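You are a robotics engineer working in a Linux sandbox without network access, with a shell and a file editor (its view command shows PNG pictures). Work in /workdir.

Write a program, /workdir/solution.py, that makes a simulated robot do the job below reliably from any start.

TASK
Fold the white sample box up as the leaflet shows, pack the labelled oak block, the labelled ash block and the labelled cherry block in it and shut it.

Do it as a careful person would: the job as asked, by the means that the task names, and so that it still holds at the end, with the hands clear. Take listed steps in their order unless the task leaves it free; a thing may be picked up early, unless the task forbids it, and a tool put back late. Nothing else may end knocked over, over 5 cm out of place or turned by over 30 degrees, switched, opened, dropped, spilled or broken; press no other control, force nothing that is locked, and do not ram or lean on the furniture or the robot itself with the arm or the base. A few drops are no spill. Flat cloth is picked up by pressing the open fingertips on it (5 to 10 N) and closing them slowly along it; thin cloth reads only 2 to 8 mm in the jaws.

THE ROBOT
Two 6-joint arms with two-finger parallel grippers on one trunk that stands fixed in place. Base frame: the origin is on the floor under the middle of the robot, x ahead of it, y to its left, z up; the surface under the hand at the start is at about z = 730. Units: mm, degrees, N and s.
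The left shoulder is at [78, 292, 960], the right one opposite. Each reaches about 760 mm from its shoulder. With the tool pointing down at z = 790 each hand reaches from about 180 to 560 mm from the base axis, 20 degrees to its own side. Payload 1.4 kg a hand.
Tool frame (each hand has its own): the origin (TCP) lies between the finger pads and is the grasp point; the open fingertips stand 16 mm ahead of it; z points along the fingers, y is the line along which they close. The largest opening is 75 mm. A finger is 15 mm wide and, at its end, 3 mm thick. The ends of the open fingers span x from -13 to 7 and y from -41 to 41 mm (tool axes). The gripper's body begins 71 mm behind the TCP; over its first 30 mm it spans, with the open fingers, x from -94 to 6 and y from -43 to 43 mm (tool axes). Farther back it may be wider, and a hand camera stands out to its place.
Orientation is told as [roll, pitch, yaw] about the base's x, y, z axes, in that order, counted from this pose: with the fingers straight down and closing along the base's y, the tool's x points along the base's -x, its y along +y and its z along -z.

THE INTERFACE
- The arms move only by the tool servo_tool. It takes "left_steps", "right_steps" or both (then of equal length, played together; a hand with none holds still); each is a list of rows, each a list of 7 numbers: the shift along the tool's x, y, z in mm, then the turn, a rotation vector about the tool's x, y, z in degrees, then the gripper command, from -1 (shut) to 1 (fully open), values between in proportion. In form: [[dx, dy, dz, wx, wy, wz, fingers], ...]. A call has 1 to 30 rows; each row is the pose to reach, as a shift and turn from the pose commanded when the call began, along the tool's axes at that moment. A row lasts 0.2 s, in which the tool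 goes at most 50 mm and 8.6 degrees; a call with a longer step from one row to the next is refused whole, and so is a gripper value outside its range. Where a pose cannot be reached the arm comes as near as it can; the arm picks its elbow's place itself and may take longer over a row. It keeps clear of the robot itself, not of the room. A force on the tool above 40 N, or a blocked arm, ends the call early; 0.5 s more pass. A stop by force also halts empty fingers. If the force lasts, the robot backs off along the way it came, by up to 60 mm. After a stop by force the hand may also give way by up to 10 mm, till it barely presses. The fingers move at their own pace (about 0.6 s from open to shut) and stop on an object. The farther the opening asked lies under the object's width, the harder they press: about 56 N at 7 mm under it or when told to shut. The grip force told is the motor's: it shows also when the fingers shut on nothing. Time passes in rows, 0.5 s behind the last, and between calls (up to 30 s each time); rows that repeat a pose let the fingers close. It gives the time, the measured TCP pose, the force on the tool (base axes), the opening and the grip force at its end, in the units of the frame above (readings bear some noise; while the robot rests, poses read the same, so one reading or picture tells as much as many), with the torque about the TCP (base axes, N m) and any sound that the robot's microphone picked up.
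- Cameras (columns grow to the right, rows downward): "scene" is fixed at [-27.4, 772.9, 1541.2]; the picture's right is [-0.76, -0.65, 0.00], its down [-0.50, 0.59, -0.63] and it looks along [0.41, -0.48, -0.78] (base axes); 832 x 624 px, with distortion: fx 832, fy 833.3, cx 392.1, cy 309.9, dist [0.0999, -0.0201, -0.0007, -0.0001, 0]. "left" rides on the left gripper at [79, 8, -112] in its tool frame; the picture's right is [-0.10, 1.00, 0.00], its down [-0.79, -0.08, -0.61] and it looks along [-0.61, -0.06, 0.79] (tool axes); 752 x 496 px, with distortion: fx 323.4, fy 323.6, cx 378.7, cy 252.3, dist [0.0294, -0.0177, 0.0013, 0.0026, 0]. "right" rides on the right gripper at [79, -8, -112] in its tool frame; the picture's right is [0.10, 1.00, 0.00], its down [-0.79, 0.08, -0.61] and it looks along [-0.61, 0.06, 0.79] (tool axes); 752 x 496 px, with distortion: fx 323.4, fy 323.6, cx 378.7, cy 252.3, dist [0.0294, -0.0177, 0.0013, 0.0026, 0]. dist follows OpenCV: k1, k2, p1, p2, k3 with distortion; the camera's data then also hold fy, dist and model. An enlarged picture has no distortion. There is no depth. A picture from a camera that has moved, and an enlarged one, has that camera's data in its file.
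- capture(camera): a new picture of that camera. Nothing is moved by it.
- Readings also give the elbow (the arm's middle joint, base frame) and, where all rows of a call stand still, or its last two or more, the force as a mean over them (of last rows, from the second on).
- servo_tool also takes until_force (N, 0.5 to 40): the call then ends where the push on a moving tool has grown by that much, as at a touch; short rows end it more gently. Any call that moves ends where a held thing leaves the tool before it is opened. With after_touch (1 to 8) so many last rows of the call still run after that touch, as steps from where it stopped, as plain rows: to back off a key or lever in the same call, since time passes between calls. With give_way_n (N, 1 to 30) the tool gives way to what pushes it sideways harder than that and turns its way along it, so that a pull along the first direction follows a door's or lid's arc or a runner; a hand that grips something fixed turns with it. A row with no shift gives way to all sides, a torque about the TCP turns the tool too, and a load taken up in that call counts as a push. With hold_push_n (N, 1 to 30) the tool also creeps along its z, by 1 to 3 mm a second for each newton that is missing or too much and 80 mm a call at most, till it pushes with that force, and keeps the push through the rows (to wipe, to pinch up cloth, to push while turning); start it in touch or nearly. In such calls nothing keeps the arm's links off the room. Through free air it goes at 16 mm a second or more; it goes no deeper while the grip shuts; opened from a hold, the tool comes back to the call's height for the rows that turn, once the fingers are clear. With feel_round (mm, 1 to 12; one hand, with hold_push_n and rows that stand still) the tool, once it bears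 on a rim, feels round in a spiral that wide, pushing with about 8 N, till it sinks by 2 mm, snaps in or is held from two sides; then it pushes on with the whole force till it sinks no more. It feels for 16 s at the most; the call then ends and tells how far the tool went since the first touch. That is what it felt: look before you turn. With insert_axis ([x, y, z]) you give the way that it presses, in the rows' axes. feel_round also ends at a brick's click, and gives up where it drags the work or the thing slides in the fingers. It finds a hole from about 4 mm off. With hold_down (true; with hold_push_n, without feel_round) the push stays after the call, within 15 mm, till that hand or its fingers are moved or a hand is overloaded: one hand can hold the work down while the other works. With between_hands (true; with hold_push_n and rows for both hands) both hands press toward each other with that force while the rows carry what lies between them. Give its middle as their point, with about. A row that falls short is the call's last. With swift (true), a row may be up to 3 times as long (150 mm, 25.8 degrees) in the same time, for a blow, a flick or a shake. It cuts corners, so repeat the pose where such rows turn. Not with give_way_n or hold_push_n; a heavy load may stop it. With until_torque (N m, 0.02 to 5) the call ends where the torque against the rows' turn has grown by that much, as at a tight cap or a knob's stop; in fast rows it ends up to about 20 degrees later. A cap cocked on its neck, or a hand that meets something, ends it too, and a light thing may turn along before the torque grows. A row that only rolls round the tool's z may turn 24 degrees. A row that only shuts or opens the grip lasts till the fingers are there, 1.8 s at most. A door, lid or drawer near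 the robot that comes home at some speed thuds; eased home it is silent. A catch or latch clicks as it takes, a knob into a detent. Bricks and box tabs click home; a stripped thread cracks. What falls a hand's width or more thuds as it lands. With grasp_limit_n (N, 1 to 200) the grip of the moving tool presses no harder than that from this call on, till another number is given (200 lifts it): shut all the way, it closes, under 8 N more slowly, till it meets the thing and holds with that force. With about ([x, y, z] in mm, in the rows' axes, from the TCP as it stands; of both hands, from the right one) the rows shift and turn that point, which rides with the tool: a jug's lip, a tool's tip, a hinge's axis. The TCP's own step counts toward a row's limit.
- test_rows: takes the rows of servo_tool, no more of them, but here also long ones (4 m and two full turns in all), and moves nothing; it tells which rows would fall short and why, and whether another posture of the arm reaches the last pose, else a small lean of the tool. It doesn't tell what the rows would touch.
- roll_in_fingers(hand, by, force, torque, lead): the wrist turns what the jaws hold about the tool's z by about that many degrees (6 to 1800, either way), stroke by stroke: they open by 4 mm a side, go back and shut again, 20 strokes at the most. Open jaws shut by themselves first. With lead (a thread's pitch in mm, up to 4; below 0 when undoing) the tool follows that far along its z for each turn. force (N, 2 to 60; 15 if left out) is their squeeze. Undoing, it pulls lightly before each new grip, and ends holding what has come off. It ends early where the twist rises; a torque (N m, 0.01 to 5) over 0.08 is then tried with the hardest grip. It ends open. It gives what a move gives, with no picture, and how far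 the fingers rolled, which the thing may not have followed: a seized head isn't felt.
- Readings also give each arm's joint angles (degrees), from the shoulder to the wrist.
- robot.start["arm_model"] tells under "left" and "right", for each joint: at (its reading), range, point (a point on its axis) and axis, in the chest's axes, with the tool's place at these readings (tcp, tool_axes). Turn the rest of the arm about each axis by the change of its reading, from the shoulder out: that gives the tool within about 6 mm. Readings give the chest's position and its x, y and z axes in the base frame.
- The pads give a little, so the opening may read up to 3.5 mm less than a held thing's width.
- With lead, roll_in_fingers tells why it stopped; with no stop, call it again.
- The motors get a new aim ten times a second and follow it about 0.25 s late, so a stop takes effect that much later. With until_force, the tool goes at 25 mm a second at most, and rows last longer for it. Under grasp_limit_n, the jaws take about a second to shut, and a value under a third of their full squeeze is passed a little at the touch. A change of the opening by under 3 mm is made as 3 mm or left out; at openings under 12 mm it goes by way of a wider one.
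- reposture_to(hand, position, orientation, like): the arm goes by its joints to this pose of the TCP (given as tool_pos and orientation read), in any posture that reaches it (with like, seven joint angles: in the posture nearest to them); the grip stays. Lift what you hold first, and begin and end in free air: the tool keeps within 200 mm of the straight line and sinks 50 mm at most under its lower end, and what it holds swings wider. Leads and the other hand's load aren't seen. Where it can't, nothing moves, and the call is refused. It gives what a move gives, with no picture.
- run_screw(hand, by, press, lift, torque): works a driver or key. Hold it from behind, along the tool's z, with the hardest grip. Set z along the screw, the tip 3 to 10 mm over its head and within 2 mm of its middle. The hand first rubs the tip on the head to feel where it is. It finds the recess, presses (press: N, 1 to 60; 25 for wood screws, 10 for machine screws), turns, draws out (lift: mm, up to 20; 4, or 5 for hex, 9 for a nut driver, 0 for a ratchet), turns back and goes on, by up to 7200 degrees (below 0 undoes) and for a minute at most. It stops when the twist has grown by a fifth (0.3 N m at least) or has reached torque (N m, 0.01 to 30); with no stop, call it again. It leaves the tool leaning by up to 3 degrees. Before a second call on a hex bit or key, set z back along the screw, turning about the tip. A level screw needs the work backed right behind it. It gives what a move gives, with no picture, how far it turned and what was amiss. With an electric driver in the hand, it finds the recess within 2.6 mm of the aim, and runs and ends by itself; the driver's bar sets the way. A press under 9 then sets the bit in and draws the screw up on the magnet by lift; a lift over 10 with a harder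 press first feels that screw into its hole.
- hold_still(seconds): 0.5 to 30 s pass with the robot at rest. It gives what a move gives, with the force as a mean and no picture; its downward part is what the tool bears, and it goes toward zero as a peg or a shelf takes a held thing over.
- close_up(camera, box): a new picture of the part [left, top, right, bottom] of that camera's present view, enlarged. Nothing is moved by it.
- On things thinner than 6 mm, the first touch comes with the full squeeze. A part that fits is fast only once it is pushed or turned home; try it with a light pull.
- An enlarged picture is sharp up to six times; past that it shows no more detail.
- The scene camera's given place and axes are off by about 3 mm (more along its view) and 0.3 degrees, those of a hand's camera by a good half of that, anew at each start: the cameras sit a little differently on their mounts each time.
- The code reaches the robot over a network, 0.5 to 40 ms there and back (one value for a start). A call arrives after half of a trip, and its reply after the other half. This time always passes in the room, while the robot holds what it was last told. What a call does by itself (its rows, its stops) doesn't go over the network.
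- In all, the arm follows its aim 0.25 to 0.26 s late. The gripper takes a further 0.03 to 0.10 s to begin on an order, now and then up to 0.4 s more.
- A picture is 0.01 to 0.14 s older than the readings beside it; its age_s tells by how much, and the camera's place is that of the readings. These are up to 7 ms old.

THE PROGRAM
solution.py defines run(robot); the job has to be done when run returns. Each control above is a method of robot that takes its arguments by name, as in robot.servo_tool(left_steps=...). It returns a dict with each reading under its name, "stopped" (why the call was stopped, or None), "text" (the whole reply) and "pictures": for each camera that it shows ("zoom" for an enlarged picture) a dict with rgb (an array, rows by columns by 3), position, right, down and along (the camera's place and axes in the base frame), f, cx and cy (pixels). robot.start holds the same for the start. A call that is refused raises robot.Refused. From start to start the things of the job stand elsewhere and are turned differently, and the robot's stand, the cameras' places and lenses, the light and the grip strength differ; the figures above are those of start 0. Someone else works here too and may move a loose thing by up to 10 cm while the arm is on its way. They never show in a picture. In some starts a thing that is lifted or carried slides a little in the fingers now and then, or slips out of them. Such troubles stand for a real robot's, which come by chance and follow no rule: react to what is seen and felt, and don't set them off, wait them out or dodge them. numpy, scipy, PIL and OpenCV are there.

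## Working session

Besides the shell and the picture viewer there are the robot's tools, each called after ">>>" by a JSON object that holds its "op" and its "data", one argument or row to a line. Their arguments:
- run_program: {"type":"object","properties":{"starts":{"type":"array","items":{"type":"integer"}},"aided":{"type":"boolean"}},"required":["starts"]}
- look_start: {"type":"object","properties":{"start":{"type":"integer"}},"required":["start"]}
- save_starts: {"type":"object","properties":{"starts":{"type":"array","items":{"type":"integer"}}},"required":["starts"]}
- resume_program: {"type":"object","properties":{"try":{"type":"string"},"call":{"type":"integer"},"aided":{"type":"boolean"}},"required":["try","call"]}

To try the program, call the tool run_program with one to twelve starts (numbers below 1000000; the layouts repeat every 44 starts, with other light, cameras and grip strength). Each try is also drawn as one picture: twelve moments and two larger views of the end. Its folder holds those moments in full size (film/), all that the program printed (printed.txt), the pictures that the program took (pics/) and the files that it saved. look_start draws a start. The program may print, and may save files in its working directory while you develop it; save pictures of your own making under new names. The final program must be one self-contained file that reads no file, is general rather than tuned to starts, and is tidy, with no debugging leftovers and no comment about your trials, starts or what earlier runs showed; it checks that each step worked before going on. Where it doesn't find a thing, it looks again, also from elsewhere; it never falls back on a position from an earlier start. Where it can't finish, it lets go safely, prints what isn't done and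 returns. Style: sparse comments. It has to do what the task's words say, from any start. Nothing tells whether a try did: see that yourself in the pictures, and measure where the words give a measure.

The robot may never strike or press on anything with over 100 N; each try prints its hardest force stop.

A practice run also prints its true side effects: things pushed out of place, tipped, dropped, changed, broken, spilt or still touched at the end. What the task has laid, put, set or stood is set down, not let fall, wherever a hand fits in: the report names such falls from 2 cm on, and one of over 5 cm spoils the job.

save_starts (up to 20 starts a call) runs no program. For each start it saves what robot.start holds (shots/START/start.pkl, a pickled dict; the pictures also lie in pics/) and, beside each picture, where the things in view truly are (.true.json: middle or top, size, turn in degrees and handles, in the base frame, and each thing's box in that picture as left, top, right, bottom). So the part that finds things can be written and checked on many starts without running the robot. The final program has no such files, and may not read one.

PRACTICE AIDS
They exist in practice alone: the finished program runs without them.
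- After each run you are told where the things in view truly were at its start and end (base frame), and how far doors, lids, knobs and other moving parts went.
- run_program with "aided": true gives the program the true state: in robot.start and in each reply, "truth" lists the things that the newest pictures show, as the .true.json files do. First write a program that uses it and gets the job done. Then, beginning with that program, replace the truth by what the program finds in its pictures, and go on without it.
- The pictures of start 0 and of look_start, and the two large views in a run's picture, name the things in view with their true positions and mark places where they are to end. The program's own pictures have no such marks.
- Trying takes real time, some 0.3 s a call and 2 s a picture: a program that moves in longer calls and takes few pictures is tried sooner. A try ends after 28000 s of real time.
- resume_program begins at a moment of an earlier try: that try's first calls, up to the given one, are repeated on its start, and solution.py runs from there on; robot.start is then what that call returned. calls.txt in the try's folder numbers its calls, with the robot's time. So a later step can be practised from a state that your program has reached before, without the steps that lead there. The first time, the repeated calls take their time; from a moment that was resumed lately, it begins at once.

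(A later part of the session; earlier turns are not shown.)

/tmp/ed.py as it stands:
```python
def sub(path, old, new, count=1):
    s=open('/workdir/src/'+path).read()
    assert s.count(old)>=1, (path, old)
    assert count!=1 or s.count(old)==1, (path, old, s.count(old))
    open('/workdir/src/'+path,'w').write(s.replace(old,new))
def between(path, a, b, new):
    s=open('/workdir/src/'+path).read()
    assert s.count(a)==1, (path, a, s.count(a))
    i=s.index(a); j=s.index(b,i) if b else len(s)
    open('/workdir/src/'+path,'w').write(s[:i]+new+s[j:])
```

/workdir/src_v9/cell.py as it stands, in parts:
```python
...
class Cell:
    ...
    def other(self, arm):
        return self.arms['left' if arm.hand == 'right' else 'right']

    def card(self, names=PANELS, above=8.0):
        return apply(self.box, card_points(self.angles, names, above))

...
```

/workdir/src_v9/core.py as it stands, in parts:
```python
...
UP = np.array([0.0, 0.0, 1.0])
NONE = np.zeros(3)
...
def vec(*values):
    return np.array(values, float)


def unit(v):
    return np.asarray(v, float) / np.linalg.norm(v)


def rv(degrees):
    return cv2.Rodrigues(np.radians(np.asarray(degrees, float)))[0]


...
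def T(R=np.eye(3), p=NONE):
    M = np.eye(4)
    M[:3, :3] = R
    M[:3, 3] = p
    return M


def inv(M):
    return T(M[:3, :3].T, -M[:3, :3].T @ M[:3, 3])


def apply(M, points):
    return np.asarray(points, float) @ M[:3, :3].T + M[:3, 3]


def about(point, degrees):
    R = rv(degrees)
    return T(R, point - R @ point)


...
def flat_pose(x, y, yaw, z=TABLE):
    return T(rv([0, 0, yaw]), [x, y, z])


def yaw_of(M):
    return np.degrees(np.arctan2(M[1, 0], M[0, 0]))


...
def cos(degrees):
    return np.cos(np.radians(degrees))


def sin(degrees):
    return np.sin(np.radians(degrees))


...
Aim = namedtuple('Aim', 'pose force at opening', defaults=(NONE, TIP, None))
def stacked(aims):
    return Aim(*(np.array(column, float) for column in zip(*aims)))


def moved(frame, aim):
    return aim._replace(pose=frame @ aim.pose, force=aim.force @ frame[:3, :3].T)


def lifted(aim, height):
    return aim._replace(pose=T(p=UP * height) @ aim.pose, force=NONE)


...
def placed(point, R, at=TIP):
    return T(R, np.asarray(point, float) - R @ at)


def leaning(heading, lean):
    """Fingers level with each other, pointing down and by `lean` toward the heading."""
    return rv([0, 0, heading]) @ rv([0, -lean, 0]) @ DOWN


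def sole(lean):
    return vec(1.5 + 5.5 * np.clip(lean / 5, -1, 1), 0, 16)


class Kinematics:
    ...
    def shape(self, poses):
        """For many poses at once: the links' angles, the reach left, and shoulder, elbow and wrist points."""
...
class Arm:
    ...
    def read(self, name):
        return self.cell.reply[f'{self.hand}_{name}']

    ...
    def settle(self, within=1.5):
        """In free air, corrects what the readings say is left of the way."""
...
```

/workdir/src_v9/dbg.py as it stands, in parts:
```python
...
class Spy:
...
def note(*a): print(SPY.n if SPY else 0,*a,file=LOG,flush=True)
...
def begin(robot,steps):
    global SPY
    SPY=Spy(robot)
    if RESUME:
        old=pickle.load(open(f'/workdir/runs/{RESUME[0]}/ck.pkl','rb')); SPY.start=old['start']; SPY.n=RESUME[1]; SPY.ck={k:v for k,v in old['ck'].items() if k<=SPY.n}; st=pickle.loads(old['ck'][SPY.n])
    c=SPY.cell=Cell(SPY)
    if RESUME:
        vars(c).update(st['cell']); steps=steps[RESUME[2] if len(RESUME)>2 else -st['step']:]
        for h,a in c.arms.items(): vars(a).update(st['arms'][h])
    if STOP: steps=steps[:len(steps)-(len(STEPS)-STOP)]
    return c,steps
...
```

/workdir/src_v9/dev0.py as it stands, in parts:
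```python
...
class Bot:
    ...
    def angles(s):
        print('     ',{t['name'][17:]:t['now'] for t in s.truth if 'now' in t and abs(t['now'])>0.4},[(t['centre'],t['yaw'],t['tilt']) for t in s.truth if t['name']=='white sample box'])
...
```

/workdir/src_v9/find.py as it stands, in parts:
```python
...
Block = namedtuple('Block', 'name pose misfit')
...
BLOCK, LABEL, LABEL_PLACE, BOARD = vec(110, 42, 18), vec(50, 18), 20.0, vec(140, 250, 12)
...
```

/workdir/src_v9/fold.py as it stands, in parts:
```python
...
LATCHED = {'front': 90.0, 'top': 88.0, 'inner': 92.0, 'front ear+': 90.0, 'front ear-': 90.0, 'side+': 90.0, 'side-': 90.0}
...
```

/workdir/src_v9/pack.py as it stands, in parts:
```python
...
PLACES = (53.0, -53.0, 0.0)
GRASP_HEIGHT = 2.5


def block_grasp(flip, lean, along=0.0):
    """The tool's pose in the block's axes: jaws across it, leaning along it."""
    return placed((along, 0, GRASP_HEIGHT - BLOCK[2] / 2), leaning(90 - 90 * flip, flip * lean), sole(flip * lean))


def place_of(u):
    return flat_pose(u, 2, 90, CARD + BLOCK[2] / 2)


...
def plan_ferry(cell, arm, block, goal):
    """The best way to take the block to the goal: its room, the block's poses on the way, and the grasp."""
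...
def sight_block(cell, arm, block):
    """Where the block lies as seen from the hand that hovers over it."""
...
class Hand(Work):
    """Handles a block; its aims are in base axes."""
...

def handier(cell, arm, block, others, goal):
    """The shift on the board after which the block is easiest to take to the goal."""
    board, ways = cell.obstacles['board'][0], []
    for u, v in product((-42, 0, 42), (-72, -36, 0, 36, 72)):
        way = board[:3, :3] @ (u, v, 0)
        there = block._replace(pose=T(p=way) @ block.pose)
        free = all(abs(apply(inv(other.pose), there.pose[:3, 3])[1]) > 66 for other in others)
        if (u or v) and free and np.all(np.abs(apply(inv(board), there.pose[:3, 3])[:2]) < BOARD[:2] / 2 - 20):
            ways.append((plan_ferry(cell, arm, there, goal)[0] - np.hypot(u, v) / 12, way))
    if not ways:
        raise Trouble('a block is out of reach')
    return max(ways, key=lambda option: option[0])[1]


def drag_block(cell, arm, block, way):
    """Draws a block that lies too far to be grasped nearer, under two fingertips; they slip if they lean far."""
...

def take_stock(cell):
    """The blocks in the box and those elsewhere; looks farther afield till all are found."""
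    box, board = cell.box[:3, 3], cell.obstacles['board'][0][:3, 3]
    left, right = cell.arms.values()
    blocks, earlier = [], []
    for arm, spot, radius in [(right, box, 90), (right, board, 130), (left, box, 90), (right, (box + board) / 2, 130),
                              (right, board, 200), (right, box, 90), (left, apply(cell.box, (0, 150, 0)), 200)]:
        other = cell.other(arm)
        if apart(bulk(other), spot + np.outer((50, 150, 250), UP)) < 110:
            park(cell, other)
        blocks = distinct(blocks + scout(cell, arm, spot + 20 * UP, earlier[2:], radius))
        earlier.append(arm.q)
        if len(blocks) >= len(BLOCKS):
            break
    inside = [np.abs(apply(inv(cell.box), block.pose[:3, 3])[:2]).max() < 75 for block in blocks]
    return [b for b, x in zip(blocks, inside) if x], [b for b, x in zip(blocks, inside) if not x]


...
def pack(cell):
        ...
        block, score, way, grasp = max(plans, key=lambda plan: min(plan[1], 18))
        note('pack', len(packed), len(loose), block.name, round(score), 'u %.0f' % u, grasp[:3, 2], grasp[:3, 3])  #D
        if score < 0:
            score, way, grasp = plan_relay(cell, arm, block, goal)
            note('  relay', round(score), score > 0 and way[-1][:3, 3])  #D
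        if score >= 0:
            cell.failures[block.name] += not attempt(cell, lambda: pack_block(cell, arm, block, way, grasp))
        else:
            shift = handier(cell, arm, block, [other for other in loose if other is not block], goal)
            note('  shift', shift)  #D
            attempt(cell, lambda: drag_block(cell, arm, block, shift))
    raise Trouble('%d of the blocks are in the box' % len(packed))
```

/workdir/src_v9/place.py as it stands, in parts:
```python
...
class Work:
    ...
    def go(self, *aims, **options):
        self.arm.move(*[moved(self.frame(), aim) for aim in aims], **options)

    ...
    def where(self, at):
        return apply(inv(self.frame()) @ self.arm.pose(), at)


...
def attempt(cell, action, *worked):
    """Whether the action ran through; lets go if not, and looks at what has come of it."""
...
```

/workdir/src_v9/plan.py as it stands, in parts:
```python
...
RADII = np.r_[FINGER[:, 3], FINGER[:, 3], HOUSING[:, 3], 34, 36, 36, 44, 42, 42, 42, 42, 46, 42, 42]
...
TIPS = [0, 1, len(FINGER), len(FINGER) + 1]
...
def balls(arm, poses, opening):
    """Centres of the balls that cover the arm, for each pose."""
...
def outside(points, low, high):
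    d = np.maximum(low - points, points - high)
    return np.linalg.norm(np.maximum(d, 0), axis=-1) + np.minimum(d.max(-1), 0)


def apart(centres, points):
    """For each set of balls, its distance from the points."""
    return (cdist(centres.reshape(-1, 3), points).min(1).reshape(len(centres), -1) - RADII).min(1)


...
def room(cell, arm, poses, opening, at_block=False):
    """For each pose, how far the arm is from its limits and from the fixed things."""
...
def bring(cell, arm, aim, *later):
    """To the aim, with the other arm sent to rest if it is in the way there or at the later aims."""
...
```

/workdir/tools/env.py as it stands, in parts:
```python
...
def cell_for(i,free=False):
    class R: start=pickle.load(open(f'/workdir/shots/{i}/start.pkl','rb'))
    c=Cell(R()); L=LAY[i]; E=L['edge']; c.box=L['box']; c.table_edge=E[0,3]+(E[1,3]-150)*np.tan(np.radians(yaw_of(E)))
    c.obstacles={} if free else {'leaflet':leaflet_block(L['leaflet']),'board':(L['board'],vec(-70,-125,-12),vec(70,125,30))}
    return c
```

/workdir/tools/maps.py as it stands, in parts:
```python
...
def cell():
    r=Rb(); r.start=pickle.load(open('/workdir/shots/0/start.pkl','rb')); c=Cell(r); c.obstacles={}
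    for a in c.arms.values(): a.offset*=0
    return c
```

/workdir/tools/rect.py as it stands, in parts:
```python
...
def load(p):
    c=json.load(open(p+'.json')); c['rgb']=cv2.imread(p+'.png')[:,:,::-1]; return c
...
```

```bash
cd /workdir; cat src/plan.py src/find.py
```

```text
# ---------------------------------------------------------------- keeping clear

# Balls in tool axes (x, y, z, radius); a finger's y counts outward from its pad.
FINGER = np.array([(1.5, 1, 10, 6), (-3, 3, -3, 9), (-3, 4, -20, 11), (-22, 4, -14, 9), (-5, 9, -42, 14),
                   (-42, 7, -36, 13), (-30, 12, -56, 15), (-66, 10, -52, 13), (-89, 14, -64, 15), (-44, 12, -74, 15),
                   (-3, 15, -57, 13)])
HOUSING = np.array([(x, y, -75, 22) for x in (-10, -44, -78) for y in (-24, 24)]
                   + [(-44, 0, z, 33) for z in (-112, -145, -175)]
                   + [(5, 0, -122, 13), (32, 0, -122, 12), (58, 0, -122, 12), (87, 0, -123, 19)])
HAND = np.r_[FINGER, FINGER * vec(1, -1, 1, 1), HOUSING][:, :3]
SPREAD = np.outer(np.repeat([0.5, -0.5, 0], [len(FINGER), len(FINGER), len(HOUSING)]), [0, 1, 0])
RADII = np.r_[FINGER[:, 3], FINGER[:, 3], HOUSING[:, 3], 34, 36, 36, 44, 42, 42, 42, 42, 46, 42, 42]
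BERTH = RADII + np.r_[np.zeros(len(HAND) + 3), 0, 8, 16, 26, 36, 45, 45, 45]  # what the other arm has to keep off
TIPS = [0, 1, len(FINGER), len(FINGER) + 1]
PLATFORM = vec(-300, -440, 795), vec(175, 440, 868)


def balls(arm, poses, opening):
    """Centres of the balls that cover the arm, for each pose."""
    own = HAND + np.multiply.outer(opening, SPREAD)
    shoulder, elbow, knuckle, wrist, across = arm.kin.shape(poses)[2]
    links = ([wrist + 74 * across, (2 * wrist + knuckle) / 3 + 66 * across, (2 * wrist + knuckle) / 3 - 10 * across]
             + [knuckle + (elbow - knuckle) * k for k in np.linspace(0, 1, 6)]
             + [elbow + (shoulder - elbow) * k for k in (0.25, 0.5)])
    return np.concatenate([own @ poses[:, :3, :3].transpose(0, 2, 1) + poses[:, None, :3, 3], np.stack(links, 1)], 1)


def outside(points, low, high):
    d = np.maximum(low - points, points - high)
    return np.linalg.norm(np.maximum(d, 0), axis=-1) + np.minimum(d.max(-1), 0)


def apart(centres, points):
    """For each set of balls, its distance from the points."""
    return (cdist(centres.reshape(-1, 3), points).min(1).reshape(len(centres), -1) - RADII).min(1)


def between(centres, others):
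    """For each set of balls, its distance from all sets of the other arm."""
    distances = cdist(centres.reshape(-1, 3), others.reshape(-1, 3)) - np.tile(BERTH, len(others))
    return (distances.min(1).reshape(len(centres), -1) - BERTH).min(1)


def bulk(arm, q=None):
    """The arm's balls in that posture, or as it stands."""
    return balls(arm, arm.kin.pose((arm.q if q is None else q) + arm.offset)[None], arm.opening)


def body_room(arm, centres):
    """How far the balls are from the robot's platform, and the hand from its own shoulder and upper arm."""
    hand, shoulder = centres[:, :len(HAND)], arm.kin.points[0] * (1, 1, 0)
    own = np.concatenate([centres[:, -2:], np.broadcast_to(shoulder + np.outer((890, 960), UP), (len(centres), 2, 3))], 1)
    near = np.linalg.norm(hand[:, :, None] - own[:, None], axis=-1) - RADII[:len(HAND), None] - (42, 42, 58, 70)
    return np.minimum((outside(centres, *PLATFORM) - RADII).min(1), near.min((1, 2)))


def room(cell, arm, poses, opening, at_block=False):
    """For each pose, how far the arm is from its limits and from the fixed things."""
    centres = balls(arm, poses, opening)
    margins = [2 * arm.kin.inverse(poses)[1], body_room(arm, centres),
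               np.delete(centres[..., 2] - RADII - TABLE, TIPS, 1).min(1) * 3]
    if not at_block:
        # A finger that came down on card beyond the table's edge would tip the box off.
        margins.append(np.maximum(centres[:, TIPS, 0] - cell.table_edge - 15, 4 * (centres[:, TIPS, 2] - TABLE - 23)).min(1))
    for name, (frame, low, high) in cell.obstacles.items():
        if not (at_block and name == 'board'):
            margins.append((outside(apply(inv(frame), centres), low, high) - RADII).min(1))
    return np.min(margins, 0)


def loaded(cell, arm, aims):
    """Room for the stacked aims and for the poses commanded to exert their forces, and how far those lead."""
    q = arm.kin.inverse(aims.pose)[0] - arm.offset
    led = arm.kin.pose(q + arm.kin.torques(q, aims.force, aims.at) / STIFFNESS)
    centres = balls(arm, led, aims.opening)
    margin = np.min([room(cell, arm, aims.pose, aims.opening), 4 * arm.kin.inverse(led)[1] + 4, body_room(arm, centres)], 0)
    return margin, centres, np.linalg.norm(led[:, :3, 3] - aims.pose[:, :3, 3], axis=1)


def backed(pose, distance):
    return pose @ T(p=-UP * distance)


def raised(pose, height):
    return T(p=UP * max(0.0, TABLE + height - apply(pose, TIP)[2])) @ pose


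def way_room(cell, arm, stops, others):
    """The least room on a way that goes by the joints from stop to stop."""
    q = np.concatenate([np.linspace(a, b, int(np.abs(b - a).max() / 3) + 2)[1:] for a, b in zip(stops, stops[1:])])
    poses = arm.kin.pose(q + arm.offset)
    centres = balls(arm, poses, arm.opening)
    return min(room(cell, arm, poses, arm.opening).min(), apart(centres, cell.card()).min(),
               centres[:, TIPS, 2].min() - TABLE - 12, between(centres, others).min() - 8)


def posture(arm, pose):
    (q,), (slack,) = arm.kin.inverse(pose[None])
    return q - arm.offset if slack > -1 else None


def route(cell, arm, start, end, others):
    """The shortest way between two postures that is clear, and by how much it has less room than its ends allow."""
    here, there = arm.kin.pose(np.array([start, end]) + arm.offset)
    ways, dice = [[start, end]], np.random.default_rng(cell.failures.total())
    for height in (90, 140, 200):
        for stops in ((raised(here, height), raised(there, height)), (backed(here, height - 50), backed(there, height - 50))):
            ways.append([start, *(q for q in (posture(arm, pose) for pose in stops) if q is not None), end])
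    for i in range(120):
        way = ways[1 + i % 6]
        middle = (way[1] + way[-2] + arm.rest * i / 60) / (2 + i / 60) + dice.normal(0, 8 + i / 6, 6)
        if np.all(np.abs(middle - arm.kin.limits.mean(1)) < np.ptp(arm.kin.limits, axis=1) / 2 - 4):
            ways.append([start, way[1], middle, way[-2], end])
    enough = min(16.0, way_room(cell, arm, [end, end], others) - 2, way_room(cell, arm, [start, start], others) - 2)
    margins = []
    for i, way in enumerate(ways):
        margins.append(way_room(cell, arm, way, others))
        if max(margins) >= enough - i / 25:
            break
    best = int(np.argmax(margins))
    return ways[best][1:], enough - margins[best] if margins[best] > min(enough - 5, 0) else np.inf


def convoy(cell, *orders):
    """Each order lists the arms that move in turn, with their postures; plays the first order that is clear."""
    options = []
    for order in orders:
        at, legs, lack = {arm: arm.q for arm in cell.arms.values()}, [], 0.0
        for arm, end in order:
            if end is None:
                raise NoWay('a pose is out of reach')
            others = bulk(cell.other(arm), at[cell.other(arm)])
            if between(bulk(arm, end), others)[0] < 0:
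                lack = np.inf
            if lack < np.inf and np.abs(end - at[arm]).max() > 0.2:
                stops, short = route(cell, arm, at[arm], end, others)
                at[arm], legs, lack = end, legs + [(arm, stops)], max(lack, short)
        options.append((lack, legs))
        if lack < 5:
            break
    lack, legs = min(options, key=lambda option: option[0])
    if lack == np.inf:
        raise NoWay('there is no clear way')
    for arm, stops in legs:
        if arm.adrift:
            arm.anchor()
        arm.swing(*stops)


def travel(cell, arm, pose):
    convoy(cell, [(arm, posture(arm, pose))])


def retreat(cell, arm, distance):
    """Draws the hand back and up, by the line that has most room; it leans on the way if it must."""
    here, others, options = arm.goal(), bulk(cell.other(arm)), []
    across = unit(np.cross(here[:3, 3] - arm.kin.points[0], UP))
    for lean, upward in product((0, 20, -20), (0.5, 0.0, 1.0)):
        way = unit(upward * UP - (1 - upward) * here[:3, 2]) * distance
        poses = np.array([T(p=way * share) @ about(apply(here, TIP), across * lean * share) @ here for share in np.linspace(0, 1, 9)])
        margin = np.minimum(room(cell, arm, poses, arm.opening), between(balls(arm, poses, arm.opening), others) - 4)
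        count = np.argmax(np.r_[margin < min(margin[0], 2) - 1, True])
        options.append((count - abs(lean) / 15, poses[count - 1]))
    arm.move(Aim(max(options, key=lambda option: option[0])[1]), step=15)


def park(cell, arm):
    other = cell.other(arm)
    convoy(cell, [(arm, arm.rest)], [(other, other.rest), (arm, arm.rest)])


def bring(cell, arm, aim, *later):
    """To the aim, with the other arm sent to rest if it is in the way there or at the later aims."""
    arm.opening = aim.opening
    other, aims = cell.other(arm), stacked([aim, *later])
    centres = np.r_[balls(arm, aims.pose, aims.opening), loaded(cell, arm, aims)[1]]
    go, yields = (arm, posture(arm, aim.pose)), (other, other.rest)
    orders = [go], [yields, go], [(arm, arm.rest), yields, go]
    convoy(cell, *orders[int(between(centres, bulk(other)).min() < 30):])


def bring_both(cell, arm, aim, others_aim):
    other = cell.other(arm)
    arm.opening, other.opening = aim.opening, others_aim.opening
    one, two = (arm, posture(arm, aim.pose)), (other, posture(other, others_aim.pose))
    rests = (other, other.rest), (arm, arm.rest)
    convoy(cell, [one, two], [two, one], [rests[0], one, two], [rests[1], two, one], [*rests, two, one], [*rests[::-1], one, two])

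# ---------------------------------------------------------------- the things round the box

SHEET = T(rv((0, 30, 0)) @ np.array([(0, 0, -1), (-1, 0, 0), (0, 1, 0)]), 3 * UP)
SHEET_OUTLINE = mirrored([(209, 0), (209, 300)])


def find_leaflet(views):
    edges = gathered(edges_of(SHEET_OUTLINE, spacing=16))
    frame, score = flat_pose(680, 180, 0), 0.0
    for span, turn, step in (((200, 300), 40, 16), (20, 6, 5)):
        M = frame @ SHEET
        frame, score = search(views, lambda eye: (apply(M, edges.points), edges.along @ M[:3, :3].T), frame, span, turn, step)
    return frame, score


def leaflet_block(frame, width=215):
    return frame @ T(rv((0, 30, 0))), vec(-2, -width, -120), vec(200, width, 310)


def top_view(view, points):
    """The picture's colours at these points, and whether they are in sight."""
    pixels, depth = view.project(points)
    colours = cv2.remap(view.rgb, pixels.astype(np.float32), None, cv2.INTER_LINEAR).astype(np.float32)
    return colours, view.spots(points, UP)[3] > 0


def find_table_edge(cell, views):
    """How far from the robot the table begins: there wood falls off to something darker."""
    xs = np.arange(180.0, cell.box[0, 3] - 50, 3)
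    points = np.stack(np.meshgrid(xs, np.arange(-350.0, 550, 6), [TABLE]), -1)[:, :, 0]
    board, *corners = cell.obstacles['board']
    bare, votes = outside(apply(inv(board), points), *corners) > 25, 0
    for view in views:
        colours, seen = top_view(view, points)
        red, blue, seen = colours[..., 0] + 8, colours[..., 2] + 8, seen & bare
        votes += (seen[:, 4:] & seen[:, :-4] & (red[:, 4:] > 1.35 * red[:, :-4]) & (red[:, 4:] > 1.25 * blue[:, 4:])).sum(0)
    return xs[votes.argmax() + 2] if votes.max() > 40 else xs[0]


Block = namedtuple('Block', 'name pose misfit')
BLOCKS = {'oak': 0.21, 'ash': 0.09, 'cherry': 0.38}  # how much redder than its label each wood is
BLOCK, LABEL, LABEL_PLACE, BOARD = vec(110, 42, 18), vec(50, 18), 20.0, vec(140, 250, 12)


def colour_at(view, frame, xs, ys):
    colours, seen = top_view(view, apply(frame, np.stack(np.meshgrid(xs, ys, [0.0]), -1)[:, :, 0]))
    return np.log(colours[seen] + 8) if seen.any() else np.full((1, 3), np.nan)


def block_under(view, label, misfit):
    """The block that bears this label, if it is one; the label lies nearer to one end."""
    def median(frame, xs, ys):
        return np.median(colour_at(view, frame, xs, ys), 0)

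    def step(frame):
        profile = np.array([median(frame, (x,), 0.7 * rim) for x in np.arange(29.0, 54, 2)])
        return np.nan_to_num(np.linalg.norm(profile[3:] - profile[:-3], axis=1), nan=0.12).max()
    paper, rim = colour_at(view, label, np.arange(-22, 23.0), np.arange(-6, 7.0)), np.arange(-20, 21.0, 2)
    white, wood = np.percentile(paper, 85, axis=0), [median(label, rim, (y, y + 2)) for y in (-16, 14)]
    tint = np.nanmean(wood + [white * np.nan], 0) - white if not np.isnan(wood).all() else NONE
    lettered, unlike = white[1] - np.percentile(paper[:, 1], 8) > 0.35, wood[0] - wood[1]
    if not (lettered and tint[0] - tint[2] > 0.14) or np.ptp(unlike) > 0.2 or np.abs(unlike).max() > 0.8:
        return None
    frame = max((label, label @ flat_pose(0, 0, 180, 0)), key=step)
    name = min(BLOCKS, key=lambda name: abs(BLOCKS[name] - tint[0] + tint[1]))
    return Block(name, frame @ T(p=(-LABEL_PLACE, 0, -BLOCK[2] / 2)), misfit)


def find_blocks(view, middle, span, height):
    """The labelled blocks whose tops are at about this height, round the middle."""
    steps = np.arange(-span, span, 0.7)
    colours, seen = top_view(view, np.stack(np.meshgrid(middle[0] + steps, middle[1] + steps, [height]), -1)[:, :, 0])
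    logs = np.log(cv2.GaussianBlur(colours, (0, 0), 1.5) + 25)
    tint, found = np.where(seen, logs[..., 2] - logs[..., 0], -9), []
    for level in np.arange(-0.7, 0.25, 0.03):
        for contour in cv2.findContours((tint > level).astype(np.uint8), cv2.RETR_LIST, cv2.CHAIN_APPROX_SIMPLE)[0]:
            centre, size, yaw = cv2.minAreaRect(contour)
            misfit = np.abs(np.sort(size)[::-1] * 0.7 - LABEL).sum() + 30 * (1 - cv2.contourArea(contour) / (np.prod(size) + 1))
            if misfit < 12:
                label = flat_pose(*(middle[:2] - span + 0.7 * vec(*centre)), yaw + 90 * (size[1] > size[0]), height)
                found.append(block_under(view, label, misfit))
    return distinct(block for block in found if block and block.pose[0, 3] > PLATFORM[1][0] + 25)


def distinct(blocks):
    kept = []
    for block in sorted(blocks, key=lambda block: block.misfit):
        labels = [apply(other.pose, (LABEL_PLACE, 0, 0)) for other in kept]
        if all(np.linalg.norm(apply(block.pose, (LABEL_PLACE, 0, 0)) - label) > 30 for label in labels):
            kept.append(block)
    return kept
```

```bash
cd /workdir; cat tools/fakepack.py; cat tools/env.py; sed -n '/^class Work/,/^class Hold/p' src/place.py | head -150
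```

```text
# dry run of the packing and shutting alone, from a box at a typical place
import sys; src=open('/workdir/tools/fake.py').read()
src=src.replace("G['STEPS'][0]=('find',survey)","""G['STEPS'][0]=('find',survey); del G['STEPS'][1:6]
    def ready(c): c.angles.update({**G['LATCHED'],'back ear+':85.,'back ear-':85.,'wing+':60.,'wing-':60.,'tuck':99.}); c.locked.update(G['LATCHED'])
    G['STEPS'].insert(1,('ready',ready))""")
exec(src)
# offline planning helpers: exec(open('tools/env.py').read()); c=cell_for(layout)
import pickle,os,sys,time
os.chdir('/tmp'); exec(open('/workdir/solution.py').read()); LOG=sys.stdout; LAY=pickle.load(open('/workdir/layouts.pkl','rb'))
def cell_for(i,free=False):
    class R: start=pickle.load(open(f'/workdir/shots/{i}/start.pkl','rb'))
    c=Cell(R()); L=LAY[i]; E=L['edge']; c.box=L['box']; c.table_edge=E[0,3]+(E[1,3]-150)*np.tan(np.radians(yaw_of(E)))
    c.obstacles={} if free else {'leaflet':leaflet_block(L['leaflet']),'board':(L['board'],vec(-70,-125,-12),vec(70,125,30))}
    return c
class Work:
    """One way for one hand to do a job on the box. Its aims are in box axes."""
    cost = 0.0

    def __init__(self, cell, arm, *manner):
        self.cell, self.arm, self.fix, self.key = cell, arm, np.eye(4), (type(self), arm, *manner)

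    def strain(self, spots):
        """What it costs to have the box held at these spots."""
        return 0.0

    def perform(self, hold=None):
        """Runs the work; with a hold, the other hand presses the box down meanwhile."""
        cell, holder = self.cell, Work(self.cell, self.cell.other(self.arm))
        if hold is None:
            self.come()
            return self.run()
        bring_both(cell, self.arm, moved(cell.box, self.outline()[0]), moved(cell.box, lifted(hold, 25)))
        glance(cell, holder.arm)
        holder.touch(hold, -hold.force[2])
        holder.go(pressing(hold, -hold.force[2]))
        self.sight()
        self.arm.brace = holder.arm, moved(cell.box, pressing(hold, -hold.force[2]))
        self.run()
        self.arm.brace = None
        holder.step_off(hold, 30)

    def frame(self):
        return T(p=UP * self.arm.floor) @ self.cell.box @ self.fix

    def go(self, *aims, **options):
        self.arm.move(*[moved(self.frame(), aim) for aim in aims], **options)

    def row(self, aim):
        self.arm.opening = aim.opening
        return self.arm.row(moved(self.frame(), aim))

    def follow(self, *aims):
        self.arm.follow([moved(self.frame(), aim) for aim in aims], step=8)

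    def come(self):
        bring(self.cell, self.arm, *[moved(self.cell.box, aim) for aim in self.outline()])
        glance(self.cell, self.arm)

    def sight(self):
        """Corrects this hand's aims by what its camera sees while the other hand has the box."""
        box = self.cell.box
        with suppress(Trouble):
            glance(self.cell, self.arm)
        self.fix, self.cell.box = inv(box) @ self.cell.box, box

    def blame(self):
        """What it costs that this way, or ways like it, have failed."""
        return sum(6 * count * np.mean([a == b for a, b in zip(key, self.key)]) ** 3
                   for key, count in self.cell.failures.items() if key[:2] == self.key[:2])

    def stand(self, aim, press, sideways=NONE):
        self.go(lifted(aim, 8), step=15, ease=True)
        self.arm.settle()
        self.go(lifted(aim, 0), *(pressing(aim, n) for n in (2, 4, 8) if n < press), pressing(aim, press, sideways), step=3)

    def touch(self, aim, press=7.0):
        """Stands on the aim, and learns from what is felt how this arm's heights are off."""
        self.stand(aim, press)
        error = self.where(aim.at)[2] - apply(pressing(aim, press).pose, aim.at)[2]
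        self.arm.floor = np.clip(self.arm.floor + np.clip(error, -6, 6), -9, 9)
        note('   touch', self.arm.hand, round(error, 1), round(self.arm.floor, 1))  #D

    def step_off(self, aim, height):
        self.go(pressing(aim, 3), lifted(aim, 4), lifted(aim, height), step=15)

    def where(self, at):
        return apply(inv(self.frame()) @ self.arm.pose(), at)


def footholds(spots, opening, leans=(-15, 0, 15, 25, 35, 42)):
    return [Aim(placed((*spot, CARD), leaning(heading, lean), sole(lean)), NONE, sole(lean), opening)
            for spot in spots for heading in range(-180, 180, 15) for lean in leans]


def capped(margin):
    return np.minimum(margin, 25) + 0.05 * margin


class Holds:
```

```bash
cd /workdir; cat > /tmp/r1.py <<'EOF'
exec(open('/workdir/tools/env.py').read())
print(LAY[17].keys()); print(LAY[17]['blocks'] if 'blocks' in LAY[17] else '')
def best(c,arm,B,skews,leans,alongs):
    O=[(f,l,a,s) for f in (1,-1) for l in leans for a in alongs for s in skews for e in (0,)]
    out=[]
    for start in (B,B@flat_pose(0,0,180,0)):
        P=np.array([start@about(vec(a,0,0),UP*s)@block_grasp(f,l,a) for f,l,a,s in O])
        m=np.min([np.minimum(room(c,arm,T(p=UP*h)@P,70.0,at_block=True),arm.kin.shape(T(p=UP*h)@P)[1]-9) for h in (0,35)],0)
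        i=m.argmax(); out.append((round(m[i]),O[i]))
    return max(out)
for i in range(44):
    c=cell_for(i); arm=c.arms['right']
    bl=LAY[i]['blocks']
    for name,B in (bl.items() if isinstance(bl,dict) else enumerate(bl)):
        a=best(c,arm,B,(0,),range(-48,49,12),(0,-25,25))
        if a[0]<25:
            print(i,name,B[:2,3].round(),round(yaw_of(B)),'plain',a,'| far',best(c,arm,B,(0,),range(-60,61,6),(0,-25,25,-34,34)),'| skew12',best(c,arm,B,(0,-12,12),range(-60,61,6),(0,-25,25,-34,34)),'| skew24',best(c,arm,B,(0,-24,24),range(-60,61,6),(0,-25,25,-34,34)))
EOF
python3 /tmp/r1.py
```

```text
dict_keys(['box', 'leaflet', 'edge', 'board', 'blocks'])
{'oak': array([[   0.4,   -0.9,    0. ,  742. ],
       [   0.9,    0.4,    0. , -149. ],
       [   0. ,    0. ,    1. ,  751. ],
       [   0. ,    0. ,    0. ,    1. ]]), 'ash': array([[   0.4,   -0.9,    0. ,  669. ],
       [   0.9,    0.4,    0. , -116. ],
       [   0. ,    0. ,    1. ,  751. ],
       [   0. ,    0. ,    0. ,    1. ]]), 'cherry': array([[  0.4,  -0.9,   0. , 596. ],
       [  0.9,   0.4,   0. , -84. ],
       [  0. ,   0. ,   1. , 751. ],
       [  0. ,   0. ,   0. ,   1. ]])}
5 ash [ 597. -298.] -100 plain (-2, (1, 48, 25, 0)) | far (-1, (1, 48, 34, 0)) | skew12 (37, (1, 54, 0, -12)) | skew24 (71, (1, 48, 34, -24))
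5 cherry [ 676. -312.] -100 plain (-82, (1, 48, 25, 0)) | far (-81, (1, 48, 34, 0)) | skew12 (-30, (1, 60, 34, -12)) | skew24 (3, (1, 54, 34, -24))
14 oak [567. -89.] 105 plain (-20, (1, 36, 25, 0)) | far (-19, (1, 42, 34, 0)) | skew12 (25, (1, 54, 34, -12)) | skew24 (54, (1, 48, 34, -24))
16 ash [ 572. -276.] -83 plain (11, (1, -12, -25, 0)) | far (12, (1, -12, -34, 0)) | skew12 (46, (1, 48, 34, 12)) | skew24 (82, (1, 48, 34, 24))
16 cherry [ 652. -266.] -83 plain (-69, (1, -12, -25, 0)) | far (-68, (1, -12, -34, 0)) | skew12 (-27, (1, 60, 34, 12)) | skew24 (13, (1, 54, 34, 24))
17 oak [ 742. -149.] 66 plain (-53, (1, -48, 25, 0)) | far (-45, (1, 60, -34, 0)) | skew12 (-13, (1, 60, -34, -12)) | skew24 (-1, (1, 54, -34, -24))
17 ash [ 669. -116.] 66 plain (0, (1, 48, -25, 0)) | far (18, (1, 54, -34, 0)) | skew12 (37, (1, 54, -25, -12)) | skew24 (50, (1, 48, -34, -24))
26 oak [675. -79.] 159 plain (5, (1, 48, -25, 0)) | far (27, (1, 54, -34, 0)) | skew12 (37, (1, 54, -25, 12)) | skew24 (46, (1, 48, -34, 24))
27 cherry [551. -84.] -78 plain (3, (1, 48, 25, 0)) | far (5, (1, 54, 34, 0)) | skew12 (41, (1, 48, 34, -12)) | skew24 (74, (1, 48, 34, -24))
34 cherry [ 605. -161.] -92 plain (-9, (1, 48, 25, 0)) | far (-6, (1, 54, 34, 0)) | skew12 (37, (1, 54, 34, -12)) | skew24 (59, (1, 48, -25, -24))
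37 oak [ 251. -125.] -85 plain (19, (1, -36, 25, 0)) | far (20, (1, -36, 34, 0)) | skew12 (30, (1, -36, 34, 12)) | skew24 (42, (1, -36, 34, 24))
38 cherry [ 583. -305.] -98 plain (6, (1, 36, 25, 0)) | far (7, (1, 42, 34, 0)) | skew12 (44, (1, 48, 34, -12)) | skew24 (79, (1, 48, 34, -24))
40 cherry [667. -67.] -24 plain (-2, (1, 48, -25, 0)) | far (18, (1, 54, -34, 0)) | skew12 (37, (1, 54, -25, 12)) | skew24 (43, (1, 48, -34, 24))
41 ash [ 590. -148.] -61 plain (-8, (1, 48, 25, 0)) | far (-6, (1, 54, 34, 0)) | skew12 (37, (1, 54, 25, 12)) | skew24 (62, (1, 48, 25, 24))
41 cherry [ 660. -110.] -61 plain (-88, (1, 48, 25, 0)) | far (-86, (1, 60, 34, 0)) | skew12 (-33, (1, 60, 34, 12)) | skew24 (-4, (1, 54, 34, 24))
```

```bash
cd /workdir; cat > /tmp/e7.py <<'EOF'
exec(open('/workdir/tools/ed.py').read())
s=open('/workdir/src/pack.py').read()
a=s.index('def handier('); b=s.index('def take_stock(')
s=s[:a]+'''def plan_hook(cell, arm, block, others):
    """The best place for the fingertips behind the nearer half of the block's far side, and the way from there."""
    frame = max((block.pose, block.pose @ flat_pose(0, 0, 180, 0)),
                key=lambda pose: pose[:3, 1] @ (pose[:3, 3] - arm.kin.points[0]))
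    way, options = -62 * frame[:3, 1], []
    for u, heading, lean in product((-38, -28, 28, 38), range(15, 166, 15), range(0, 57, 4)):
        behind = rv(UP * heading) @ (HOOK_DEPTH * sin(lean) / cos(lean), 0, 0) + (0, 8 + 8 * abs(cos(heading)), 0)
        pose = frame @ placed(behind + (u, BLOCK[1] / 2, BLOCK[2] / 2 - HOOK_DEPTH), leaning(heading, lean), sole(lean))
        merit = -lean / 6 - abs(heading - 90) / 15 - abs(u) / 10 - u * frame[:3, 0] @ unit(pose[:3, 3] - arm.kin.points[0]) / 4
        options.append((merit, Aim(pose, NONE, sole(lean), 12.0)))
    merits, aims = zip(*options)
    margins = []
    for shift in (35 * UP, NONE, way, way + 35 * UP):
        poses = T(p=shift) @ stacked(aims).pose
        centres = balls(arm, poses, 12.0)
        margins += [room(cell, arm, poses, 12.0, at_block=True), arm.kin.shape(poses)[1] - 9, apart(centres, cell.card())]
        margins += [(outside(apply(inv(other.pose), centres), -BLOCK / 2, BLOCK / 2) - RADII).min(1) + 5 for other in others]
    margin = np.min(margins, 0)
    best = np.argmax(merits + np.minimum(margin, 12) + 4 * np.minimum(margin, 3))
    note('   hook', round(margin[best]), aims[best].pose[:3, 2], apply(inv(frame) @ aims[best].pose, aims[best].at), way)  #D
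    return aims[best], way


def hook_block(cell, arm, block, others):
    """Draws one end of a block that lies too far to be grasped nearer."""
    hand, (aim, way) = Hand(cell, arm), plan_hook(cell, arm, block, others)
    bring(cell, arm, lifted(aim, 35), aim, moved(T(p=way), aim))
    aim = moved(sight_block(cell, arm, block), aim)
    hand.go(lifted(aim, 16), step=15, ease=True)
    arm.settle()
    hand.go(aim, step=4)
    note('   down', hand.where(aim.at) - apply(aim.pose, aim.at))  #D
    aim = moved(T(p=way), aim)
    hand.go(aim, step=4)
    note('   drawn', hand.where(aim.at) - apply(aim.pose, aim.at))  #D
    hand.go(lifted(aim, 35), step=8)


'''+s[b:]
open('/workdir/src/pack.py','w').write(s)
sub('/workdir/src/pack.py','GRASP_HEIGHT = 2.5\n','GRASP_HEIGHT = 2.5\nHOOK_DEPTH = 11.0\n')
sub('/workdir/src/pack.py','''            shift = handier(cell, arm, block, [other for other in loose if other is not block], goal)
            note('  shift', shift)  #D
            attempt(cell, lambda: drag_block(cell, arm, block, shift))
''','''            attempt(cell, lambda: hook_block(cell, arm, block, [other for other in loose if other is not block]))
''')
EOF
cat tools/ed.py; python3 /tmp/e7.py; tools/mk.sh; sed -n '/^def attempt/,/^def /p' src/place.py
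cat > /tmp/r2.py <<'EOF'
exec(open('/workdir/tools/env.py').read())
for i in (5,14,16,17,26,27,34,38,40,41):
    c=cell_for(i); arm=c.arms['right']; c.box=flat_pose(420,55,-15); c.angles.update({**LATCHED,'back ear+':85.,'back ear-':85.,'wing+':60.,'wing-':60.,'tuck':99.})
    goal=c.box@place_of(0); bl=[Block(n,B,1) for n,B in LAY[i]['blocks'].items()]
    bl.sort(key=lambda b:-plan_ferry(c,arm,b,goal)[0])
    for k,b in enumerate(bl):
        s=plan_ferry(c,arm,b,goal)[0]
        while s<16:
            print(i,b.name,b.pose[:2,3].round(),round(yaw_of(b.pose)),'score',round(s),end=' ')
            aim,way=plan_hook(c,arm,b,bl[k+1:])
            loc=apply(inv(b.pose)@aim.pose,aim.at); u=np.clip(loc[0],-38,38); piv=apply(b.pose,(-1155/u,0,0))
            ang=np.degrees(50/(abs(u)+1155/abs(u)))*np.sign(np.cross(apply(b.pose,(u,0,0))-piv,way)[2])
            b=b._replace(pose=about(piv,UP*ang)@b.pose); s=plan_ferry(c,arm,b,goal)[0]; print('      ->',b.pose[:2,3].round(),round(yaw_of(b.pose)),round(s), apply(inv(LAY[i]['board']),b.pose[:3,3]).round())
EOF
timeout 300 python3 /tmp/r2.py
```

```text
def sub(path, old, new, count=1):
    s=open('/workdir/src/'+path).read()
    assert s.count(old)>=1, (path, old)
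    assert count!=1 or s.count(old)==1, (path, old, s.count(old))
    open('/workdir/src/'+path,'w').write(s.replace(old,new))
def between(path, a, b, new):
    s=open('/workdir/src/'+path).read()
    assert s.count(a)==1, (path, a, s.count(a))
    i=s.index(a); j=s.index(b,i) if b else len(s)
    open('/workdir/src/'+path,'w').write(s[:i]+new+s[j:])
def attempt(cell, action, *worked):
    """Whether the action ran through; lets go if not, and looks at what has come of it."""
    try:
        action()
        through = True
    except Trouble as trouble:
        note('TROUBLE', trouble); peek(cell)  #D
        let_go(cell)
        through = False
    check(cell, *worked)
    return through


def arrange(cell, job, least=8.0):
5 ash [ 597. -298.] -100 score -8 Traceback (most recent call last):
  File "/tmp/e7.py", line 44, in <module>
    sub('/workdir/src/pack.py','GRASP_HEIGHT = 2.5\n','GRASP_HEIGHT = 2.5\nHOOK_DEPTH = 11.0\n')
    ~~~^^^^^^^^^^^^^^^^^^^^^^^^^^^^^^^^^^^^^^^^^^^^^^^^^^^^^^^^^^^^^^^^^^^^^^^^^^^^^^^^^^^^^^^^^
  File "<string>", line 2, in sub
FileNotFoundError: [Errno 2] No such file or directory: '/workdir/src//workdir/src/pack.py'
Traceback (most recent call last):
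  File "/tmp/r2.py", line 10, in <module>
    aim,way=plan_hook(c,arm,b,bl[k+1:])
            ~~~~~~~~~^^^^^^^^^^^^^^^^^^
  File "<string>", line 2408, in plan_hook
NameError: name 'HOOK_DEPTH' is not defined
```

```bash
cd /workdir; cat > /tmp/e8.py <<'EOF'
exec(open('/workdir/tools/ed.py').read())
sub('pack.py','GRASP_HEIGHT = 2.5\n','GRASP_HEIGHT = 2.5\nHOOK_DEPTH = 11.0\n')
sub('pack.py','''            shift = handier(cell, arm, block, [other for other in loose if other is not block], goal)
            note('  shift', shift)  #D
            attempt(cell, lambda: drag_block(cell, arm, block, shift))
''','''            attempt(cell, lambda: hook_block(cell, arm, block, [other for other in loose if other is not block]))
''')
EOF
python3 /tmp/e8.py; tools/mk.sh; timeout 300 python3 /tmp/r2.py
```

```text
5 ash [ 597. -298.] -100 score -8 0    hook 12 [ 0.4 -0.1 -0.9] [28.  33.9 -2. ] [-61.1  10.8  -0. ]
      -> [ 572. -283.] -141 39 [-10. -27.  21.]
5 cherry [ 676. -312.] -100 score -88 0    hook 14 [ 0.7 -0.1 -0.7] [28.  39.6 -2. ] [-61.1  10.8  -0. ]
      -> [ 651. -297.] -141 34 [-10.  53.  21.]
14 oak [567. -89.] 105 score -27 0    hook 16 [ 0.5  0.1 -0.9] [28.  34.8 -2. ] [-59.9 -16.   -0. ]
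      -> [538. -86.] 64 38 [ 11. -53.  21.]
16 cherry [ 652. -266.] -83 score -75 0    hook 20 [ 0.6  0.1 -0.8] [-28.   38.2  -2. ] [-61.5  -7.6  -0. ]
      -> [ 626. -280.] -42 35 [10. 53. 21.]
17 ash [ 669. -116.] 66 score -6 0    hook 14 [ 0.7 -0.1 -0.7] [34.8 42.9 -2. ] [-56.6  25.2  -0. ]
      -> [652. -99.] 24 34 [ 9. 22. 21.]
17 oak [ 742. -149.] 66 score -60 0    hook -10 [ 0.8  0.1 -0.6] [29.8 47.1 -2. ] [-56.6  25.2  -0. ]
      -> [ 722. -130.] 24 19 [  9. -54.  21.]
26 oak [675. -79.] 159 score -11 0    hook 16 [ 0.5  0.6 -0.6] [-34.4  44.7  -2. ] [-22.2 -57.9  -0. ]
      -> [ 675. -103.] -159 33 [ -8. -57.  21.]
27 cherry [551. -84.] -78 score -3 0    hook 13 [ 0.4  0.1 -0.9] [28.  33.9 -2. ] [-60.6 -12.9  -0. ]
      -> [522. -80.] -119 38 [-10.  53.  21.]
34 cherry [ 605. -161.] -92 score -16 0    hook 22 [ 0.5 -0.  -0.8] [28.  35.9 -2. ] [-62.    2.2  -0. ]
      -> [ 578. -150.] -133 38 [-11.  53.  21.]
38 cherry [ 583. -305.] -98 score -2 0    hook 24 [ 0.4 -0.1 -0.9] [28.  33.9 -2. ] [-61.4   8.6  -0. ]
      -> [ 557. -291.] -139 39 [-10.  52.  21.]
40 cherry [667. -67.] -24 score -8 0    hook 21 [ 0.5  0.6 -0.6] [-34.4  44.7  -2. ] [-25.2 -56.6  -0. ]
      -> [666. -91.] 18 33 [ 9. 58. 21.]
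41 ash [ 590. -148.] -61 score -14 0    hook 16 [ 0.4  0.2 -0.9] [-28.   34.8  -2. ] [-54.2 -30.1  -0. ]
      -> [ 571. -170.] -20 38 [ 10. -27.  21.]
41 cherry [ 660. -110.] -61 score -94 0    hook 16 [ 0.6  0.4 -0.7] [-28.   41.2  -2. ] [-54.2 -30.1  -0. ]
      -> [ 641. -132.] -20 33 [11. 52. 21.]
```

```bash
cd /workdir; cat > /tmp/e9.py <<'EOF'
exec(open('/workdir/tools/ed.py').read())
between('pack.py',"    way, options = -62 * frame[:3, 1], []","    margin = np.min(margins, 0)",'''    way, options, outward = -62 * frame[:3, 1], [], frame[:3, 0] @ unit(frame[:3, 3] - arm.kin.points[0])
    for u, heading, lean, spin in product((-40, -28, 28, 40), range(30, 151, 15), range(0, 61, 5), (0, -25, 25, -50, 50)):
        behind = rv(UP * heading) @ (HOOK_DEPTH * sin(lean) / cos(lean), 0, 0) + (u, BLOCK[1] / 2 + 10, BLOCK[2] / 2 - HOOK_DEPTH)
        merit = -lean / 6 - abs(heading - 90) / 15 - abs(spin) / 10 - abs(u) / 10 - u * outward / 4
        options.append((merit, frame @ placed(behind, leaning(heading, lean) @ rv(UP * spin), sole(lean))))
    merits, starts = map(np.array, zip(*options))
    board, margins = cell.obstacles['board'][0], []
    for shift in (30 * UP, NONE, way / 2, way, way + 30 * UP):
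        poses = T(p=shift) @ starts
        centres = balls(arm, poses, 0.0)
        margins += [room(cell, arm, poses, 0.0, at_block=True), arm.kin.shape(poses)[1] - 9, apart(centres, cell.card())]
        for pose, size in [(board, BOARD * (1, 1, 2)), *((other.pose, BLOCK) for other in others)]:
            margins.append(np.delete(outside(apply(inv(pose), centres), -size / 2, size / 2) - RADII, TIPS, 1).min(1) * 2 + 4)
''')
between('pack.py',"    note('   hook'","def hook_block",'''    note('   hook', round(margin[best]), np.argmin(margins, 0)[best] % (len(margins) // 5), starts[best][:3, 2], starts[best][:3, 0], apply(inv(frame) @ starts[best], sole(9)), way)  #D
    return Aim(starts[best], NONE, sole(9), 0.0), way


''')
s=open('/workdir/src/pack.py').read(); s=s.replace("lifted(aim, 35), aim, moved","lifted(aim, 30), aim, moved").replace("hand.go(lifted(aim, 35), step=8)","hand.go(lifted(aim, 30), step=8)"); open('/workdir/src/pack.py','w').write(s)
EOF
python3 /tmp/e9.py; tools/mk.sh; time timeout 300 python3 /tmp/r2.py; python3 - <<'EOF'
import pickle
print(pickle.load(open('/workdir/layouts.pkl','rb'))[17]['board'])
EOF
```

```text
5 ash [ 597. -298.] -100 score -8 0    hook 15 1 [ 0.4 -0.1 -0.9] [-0.9  0.2 -0.4] [28.  36.1 -2. ] [-61.1  10.8  -0. ]
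      -> [ 572. -283.] -141 39 [-10. -27.  21.]
5 cherry [ 676. -312.] -100 score -88 0    hook 16 1 [ 0.7 -0.1 -0.7] [-0.7  0.1 -0.7] [28. 42. -2.] [-61.1  10.8  -0. ]
      -> [ 651. -297.] -141 34 [-10.  53.  21.]
14 oak [567. -89.] 105 score -27 0    hook 23 1 [ 0.5  0.1 -0.9] [-0.8 -0.2 -0.5] [28.  37.4 -2. ] [-59.9 -16.   -0. ]
      -> [538. -86.] 64 38 [ 11. -53.  21.]
16 cherry [ 652. -266.] -83 score -75 0    hook 19 1 [ 0.6  0.1 -0.8] [-0.8 -0.1 -0.6] [-28.   40.2  -2. ] [-61.5  -7.6  -0. ]
      -> [ 626. -280.] -42 35 [10. 53. 21.]
17 ash [ 669. -116.] 66 score -6 0    hook 16 1 [ 0.7 -0.1 -0.7] [-0.7  0.1 -0.7] [37.2 41.6 -2. ] [-56.6  25.2  -0. ]
      -> [ 653. -100.] 24 34 [ 8. 21. 21.]
17 oak [ 742. -149.] 66 score -60 0    hook 15 1 [ 0.9 -0.1 -0.5] [-0.2  0.8 -0.6] [35.1 49.4 -2. ] [-56.6  25.2  -0. ]
      -> [ 725. -132.] 24 17 [  8. -58.  21.]
26 oak [675. -79.] 159 score -11 0    hook 12 1 [ 0.5  0.6 -0.6] [-0.4 -0.5 -0.8] [-36.6  43.7  -2. ] [-22.2 -57.9  -0. ]
      -> [ 675. -102.] -159 33 [ -7. -59.  21.]
27 cherry [551. -84.] -78 score -3 0    hook 16 1 [ 0.4  0.1 -0.9] [-0.9 -0.2 -0.4] [28.  36.1 -2. ] [-60.6 -12.9  -0. ]
      -> [522. -80.] -119 38 [-10.  53.  21.]
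34 cherry [ 605. -161.] -92 score -16 0    hook 13 1 [ 0.5 -0.  -0.9] [-0.9  0.  -0.5] [28.  37.4 -2. ] [-62.    2.2  -0. ]
      -> [ 578. -150.] -133 38 [-11.  53.  21.]
38 cherry [ 583. -305.] -98 score -2 0    hook 27 1 [ 0.4 -0.1 -0.9] [-0.9  0.1 -0.4] [28.  36.1 -2. ] [-61.4   8.6  -0. ]
      -> [ 557. -291.] -139 39 [-10.  52.  21.]
40 cherry [667. -67.] -24 score -8 0    hook 17 1 [ 0.5  0.6 -0.6] [-0.4 -0.5 -0.8] [-36.6  43.7  -2. ] [-25.2 -56.6  -0. ]
      -> [666. -90.] 18 33 [ 9. 59. 21.]
41 ash [ 590. -148.] -61 score -14 0    hook 23 1 [ 0.4  0.2 -0.9] [-0.8 -0.4 -0.5] [-28.   37.4  -2. ] [-54.2 -30.1  -0. ]
      -> [ 571. -170.] -20 38 [ 10. -27.  21.]
41 cherry [ 660. -110.] -61 score -94 0    hook 21 1 [ 0.7  0.4 -0.6] [-0.6 -0.3 -0.8] [-28.   44.1  -2. ] [-54.2 -30.1  -0. ]
      -> [ 641. -132.] -20 33 [11. 52. 21.]
[[ 4.06736643e-01 -9.13545458e-01  0.00000000e+00  6.69000000e+02]
 [ 9.13545458e-01  4.06736643e-01  0.00000000e+00 -1.16000000e+02]
 [ 0.00000000e+00  0.00000000e+00  1.00000000e+00  7.30000000e+02]
 [ 0.00000000e+00  0.00000000e+00  0.00000000e+00  1.00000000e+00]]
real	0m32.945s
user	0m26.630s
sys	0m4.384s
```

```bash
cd /workdir; cat > /tmp/e10.py <<'EOF'
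exec(open('/workdir/tools/ed.py').read())
sub('pack.py',"""    aim = moved(sight_block(cell, arm, block), aim)
    hand.go(lifted(aim, 16), step=15, ease=True)""","""    hand.go(lifted(aim, 18), step=15, ease=True)""")
sub('dbg.py',"""    global SPY
    SPY=Spy(robot)
""","""    global SPY,RESUME
    SPY=Spy(robot)
    if isinstance(RESUME,list):
        def off(r):
            L=[x for x in pickle.load(open(f'/workdir/runs/{r[0]}/log.pkl','rb')) if x['n']<=r[1] and 'time' in x]; return abs(L[-1]['time']-robot.start['time'])+np.abs(np.subtract(L[-1]['right_tool_pos'],robot.start['right_tool_pos'])).sum()
        RESUME=min(RESUME,key=off)
""")
EOF
python3 /tmp/e10.py; for s in 61 85 49 60; do echo $s $(sed -n '/== packing/,/== shutting/p' runs/092_start$s/log.txt | grep -E -- "-- ck|pack " | cut -c1-22 | head -8 | tr '\n' '|'); done; tools/mk.sh 'RESUME=[("092_start61",923),("092_start85",1020),("092_start49",834)]; STOP=7'
```

```text
61 835 -- ck|854 -- ck|860 pack 0 3 cherry 35|888 -- ck|894 pack 1 2 ash 12 u |923 -- ck|929 pack 2 1 oak -58 u|945 -- ck|
85 952 -- ck|952 -- ck|958 pack 0 3 oak 35 u |986 -- ck|992 pack 1 2 ash 11 u |1020 -- ck|1026 pack 2 1 cherry -|1045 -- ck|
49 785 -- ck|804 -- ck|810 pack 0 3 oak 38 u |834 -- ck|840 pack 1 2 ash -3 u |855 -- ck|861 pack 1 2 ash 38 u |887 -- ck|
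60 897 -- ck|897 -- ck|903 pack 0 3 oak 38 u |928 -- ck|934 pack 1 2 ash 22 u |962 -- ck|968 pack 2 1 cherry -6|987 -- ck|
```

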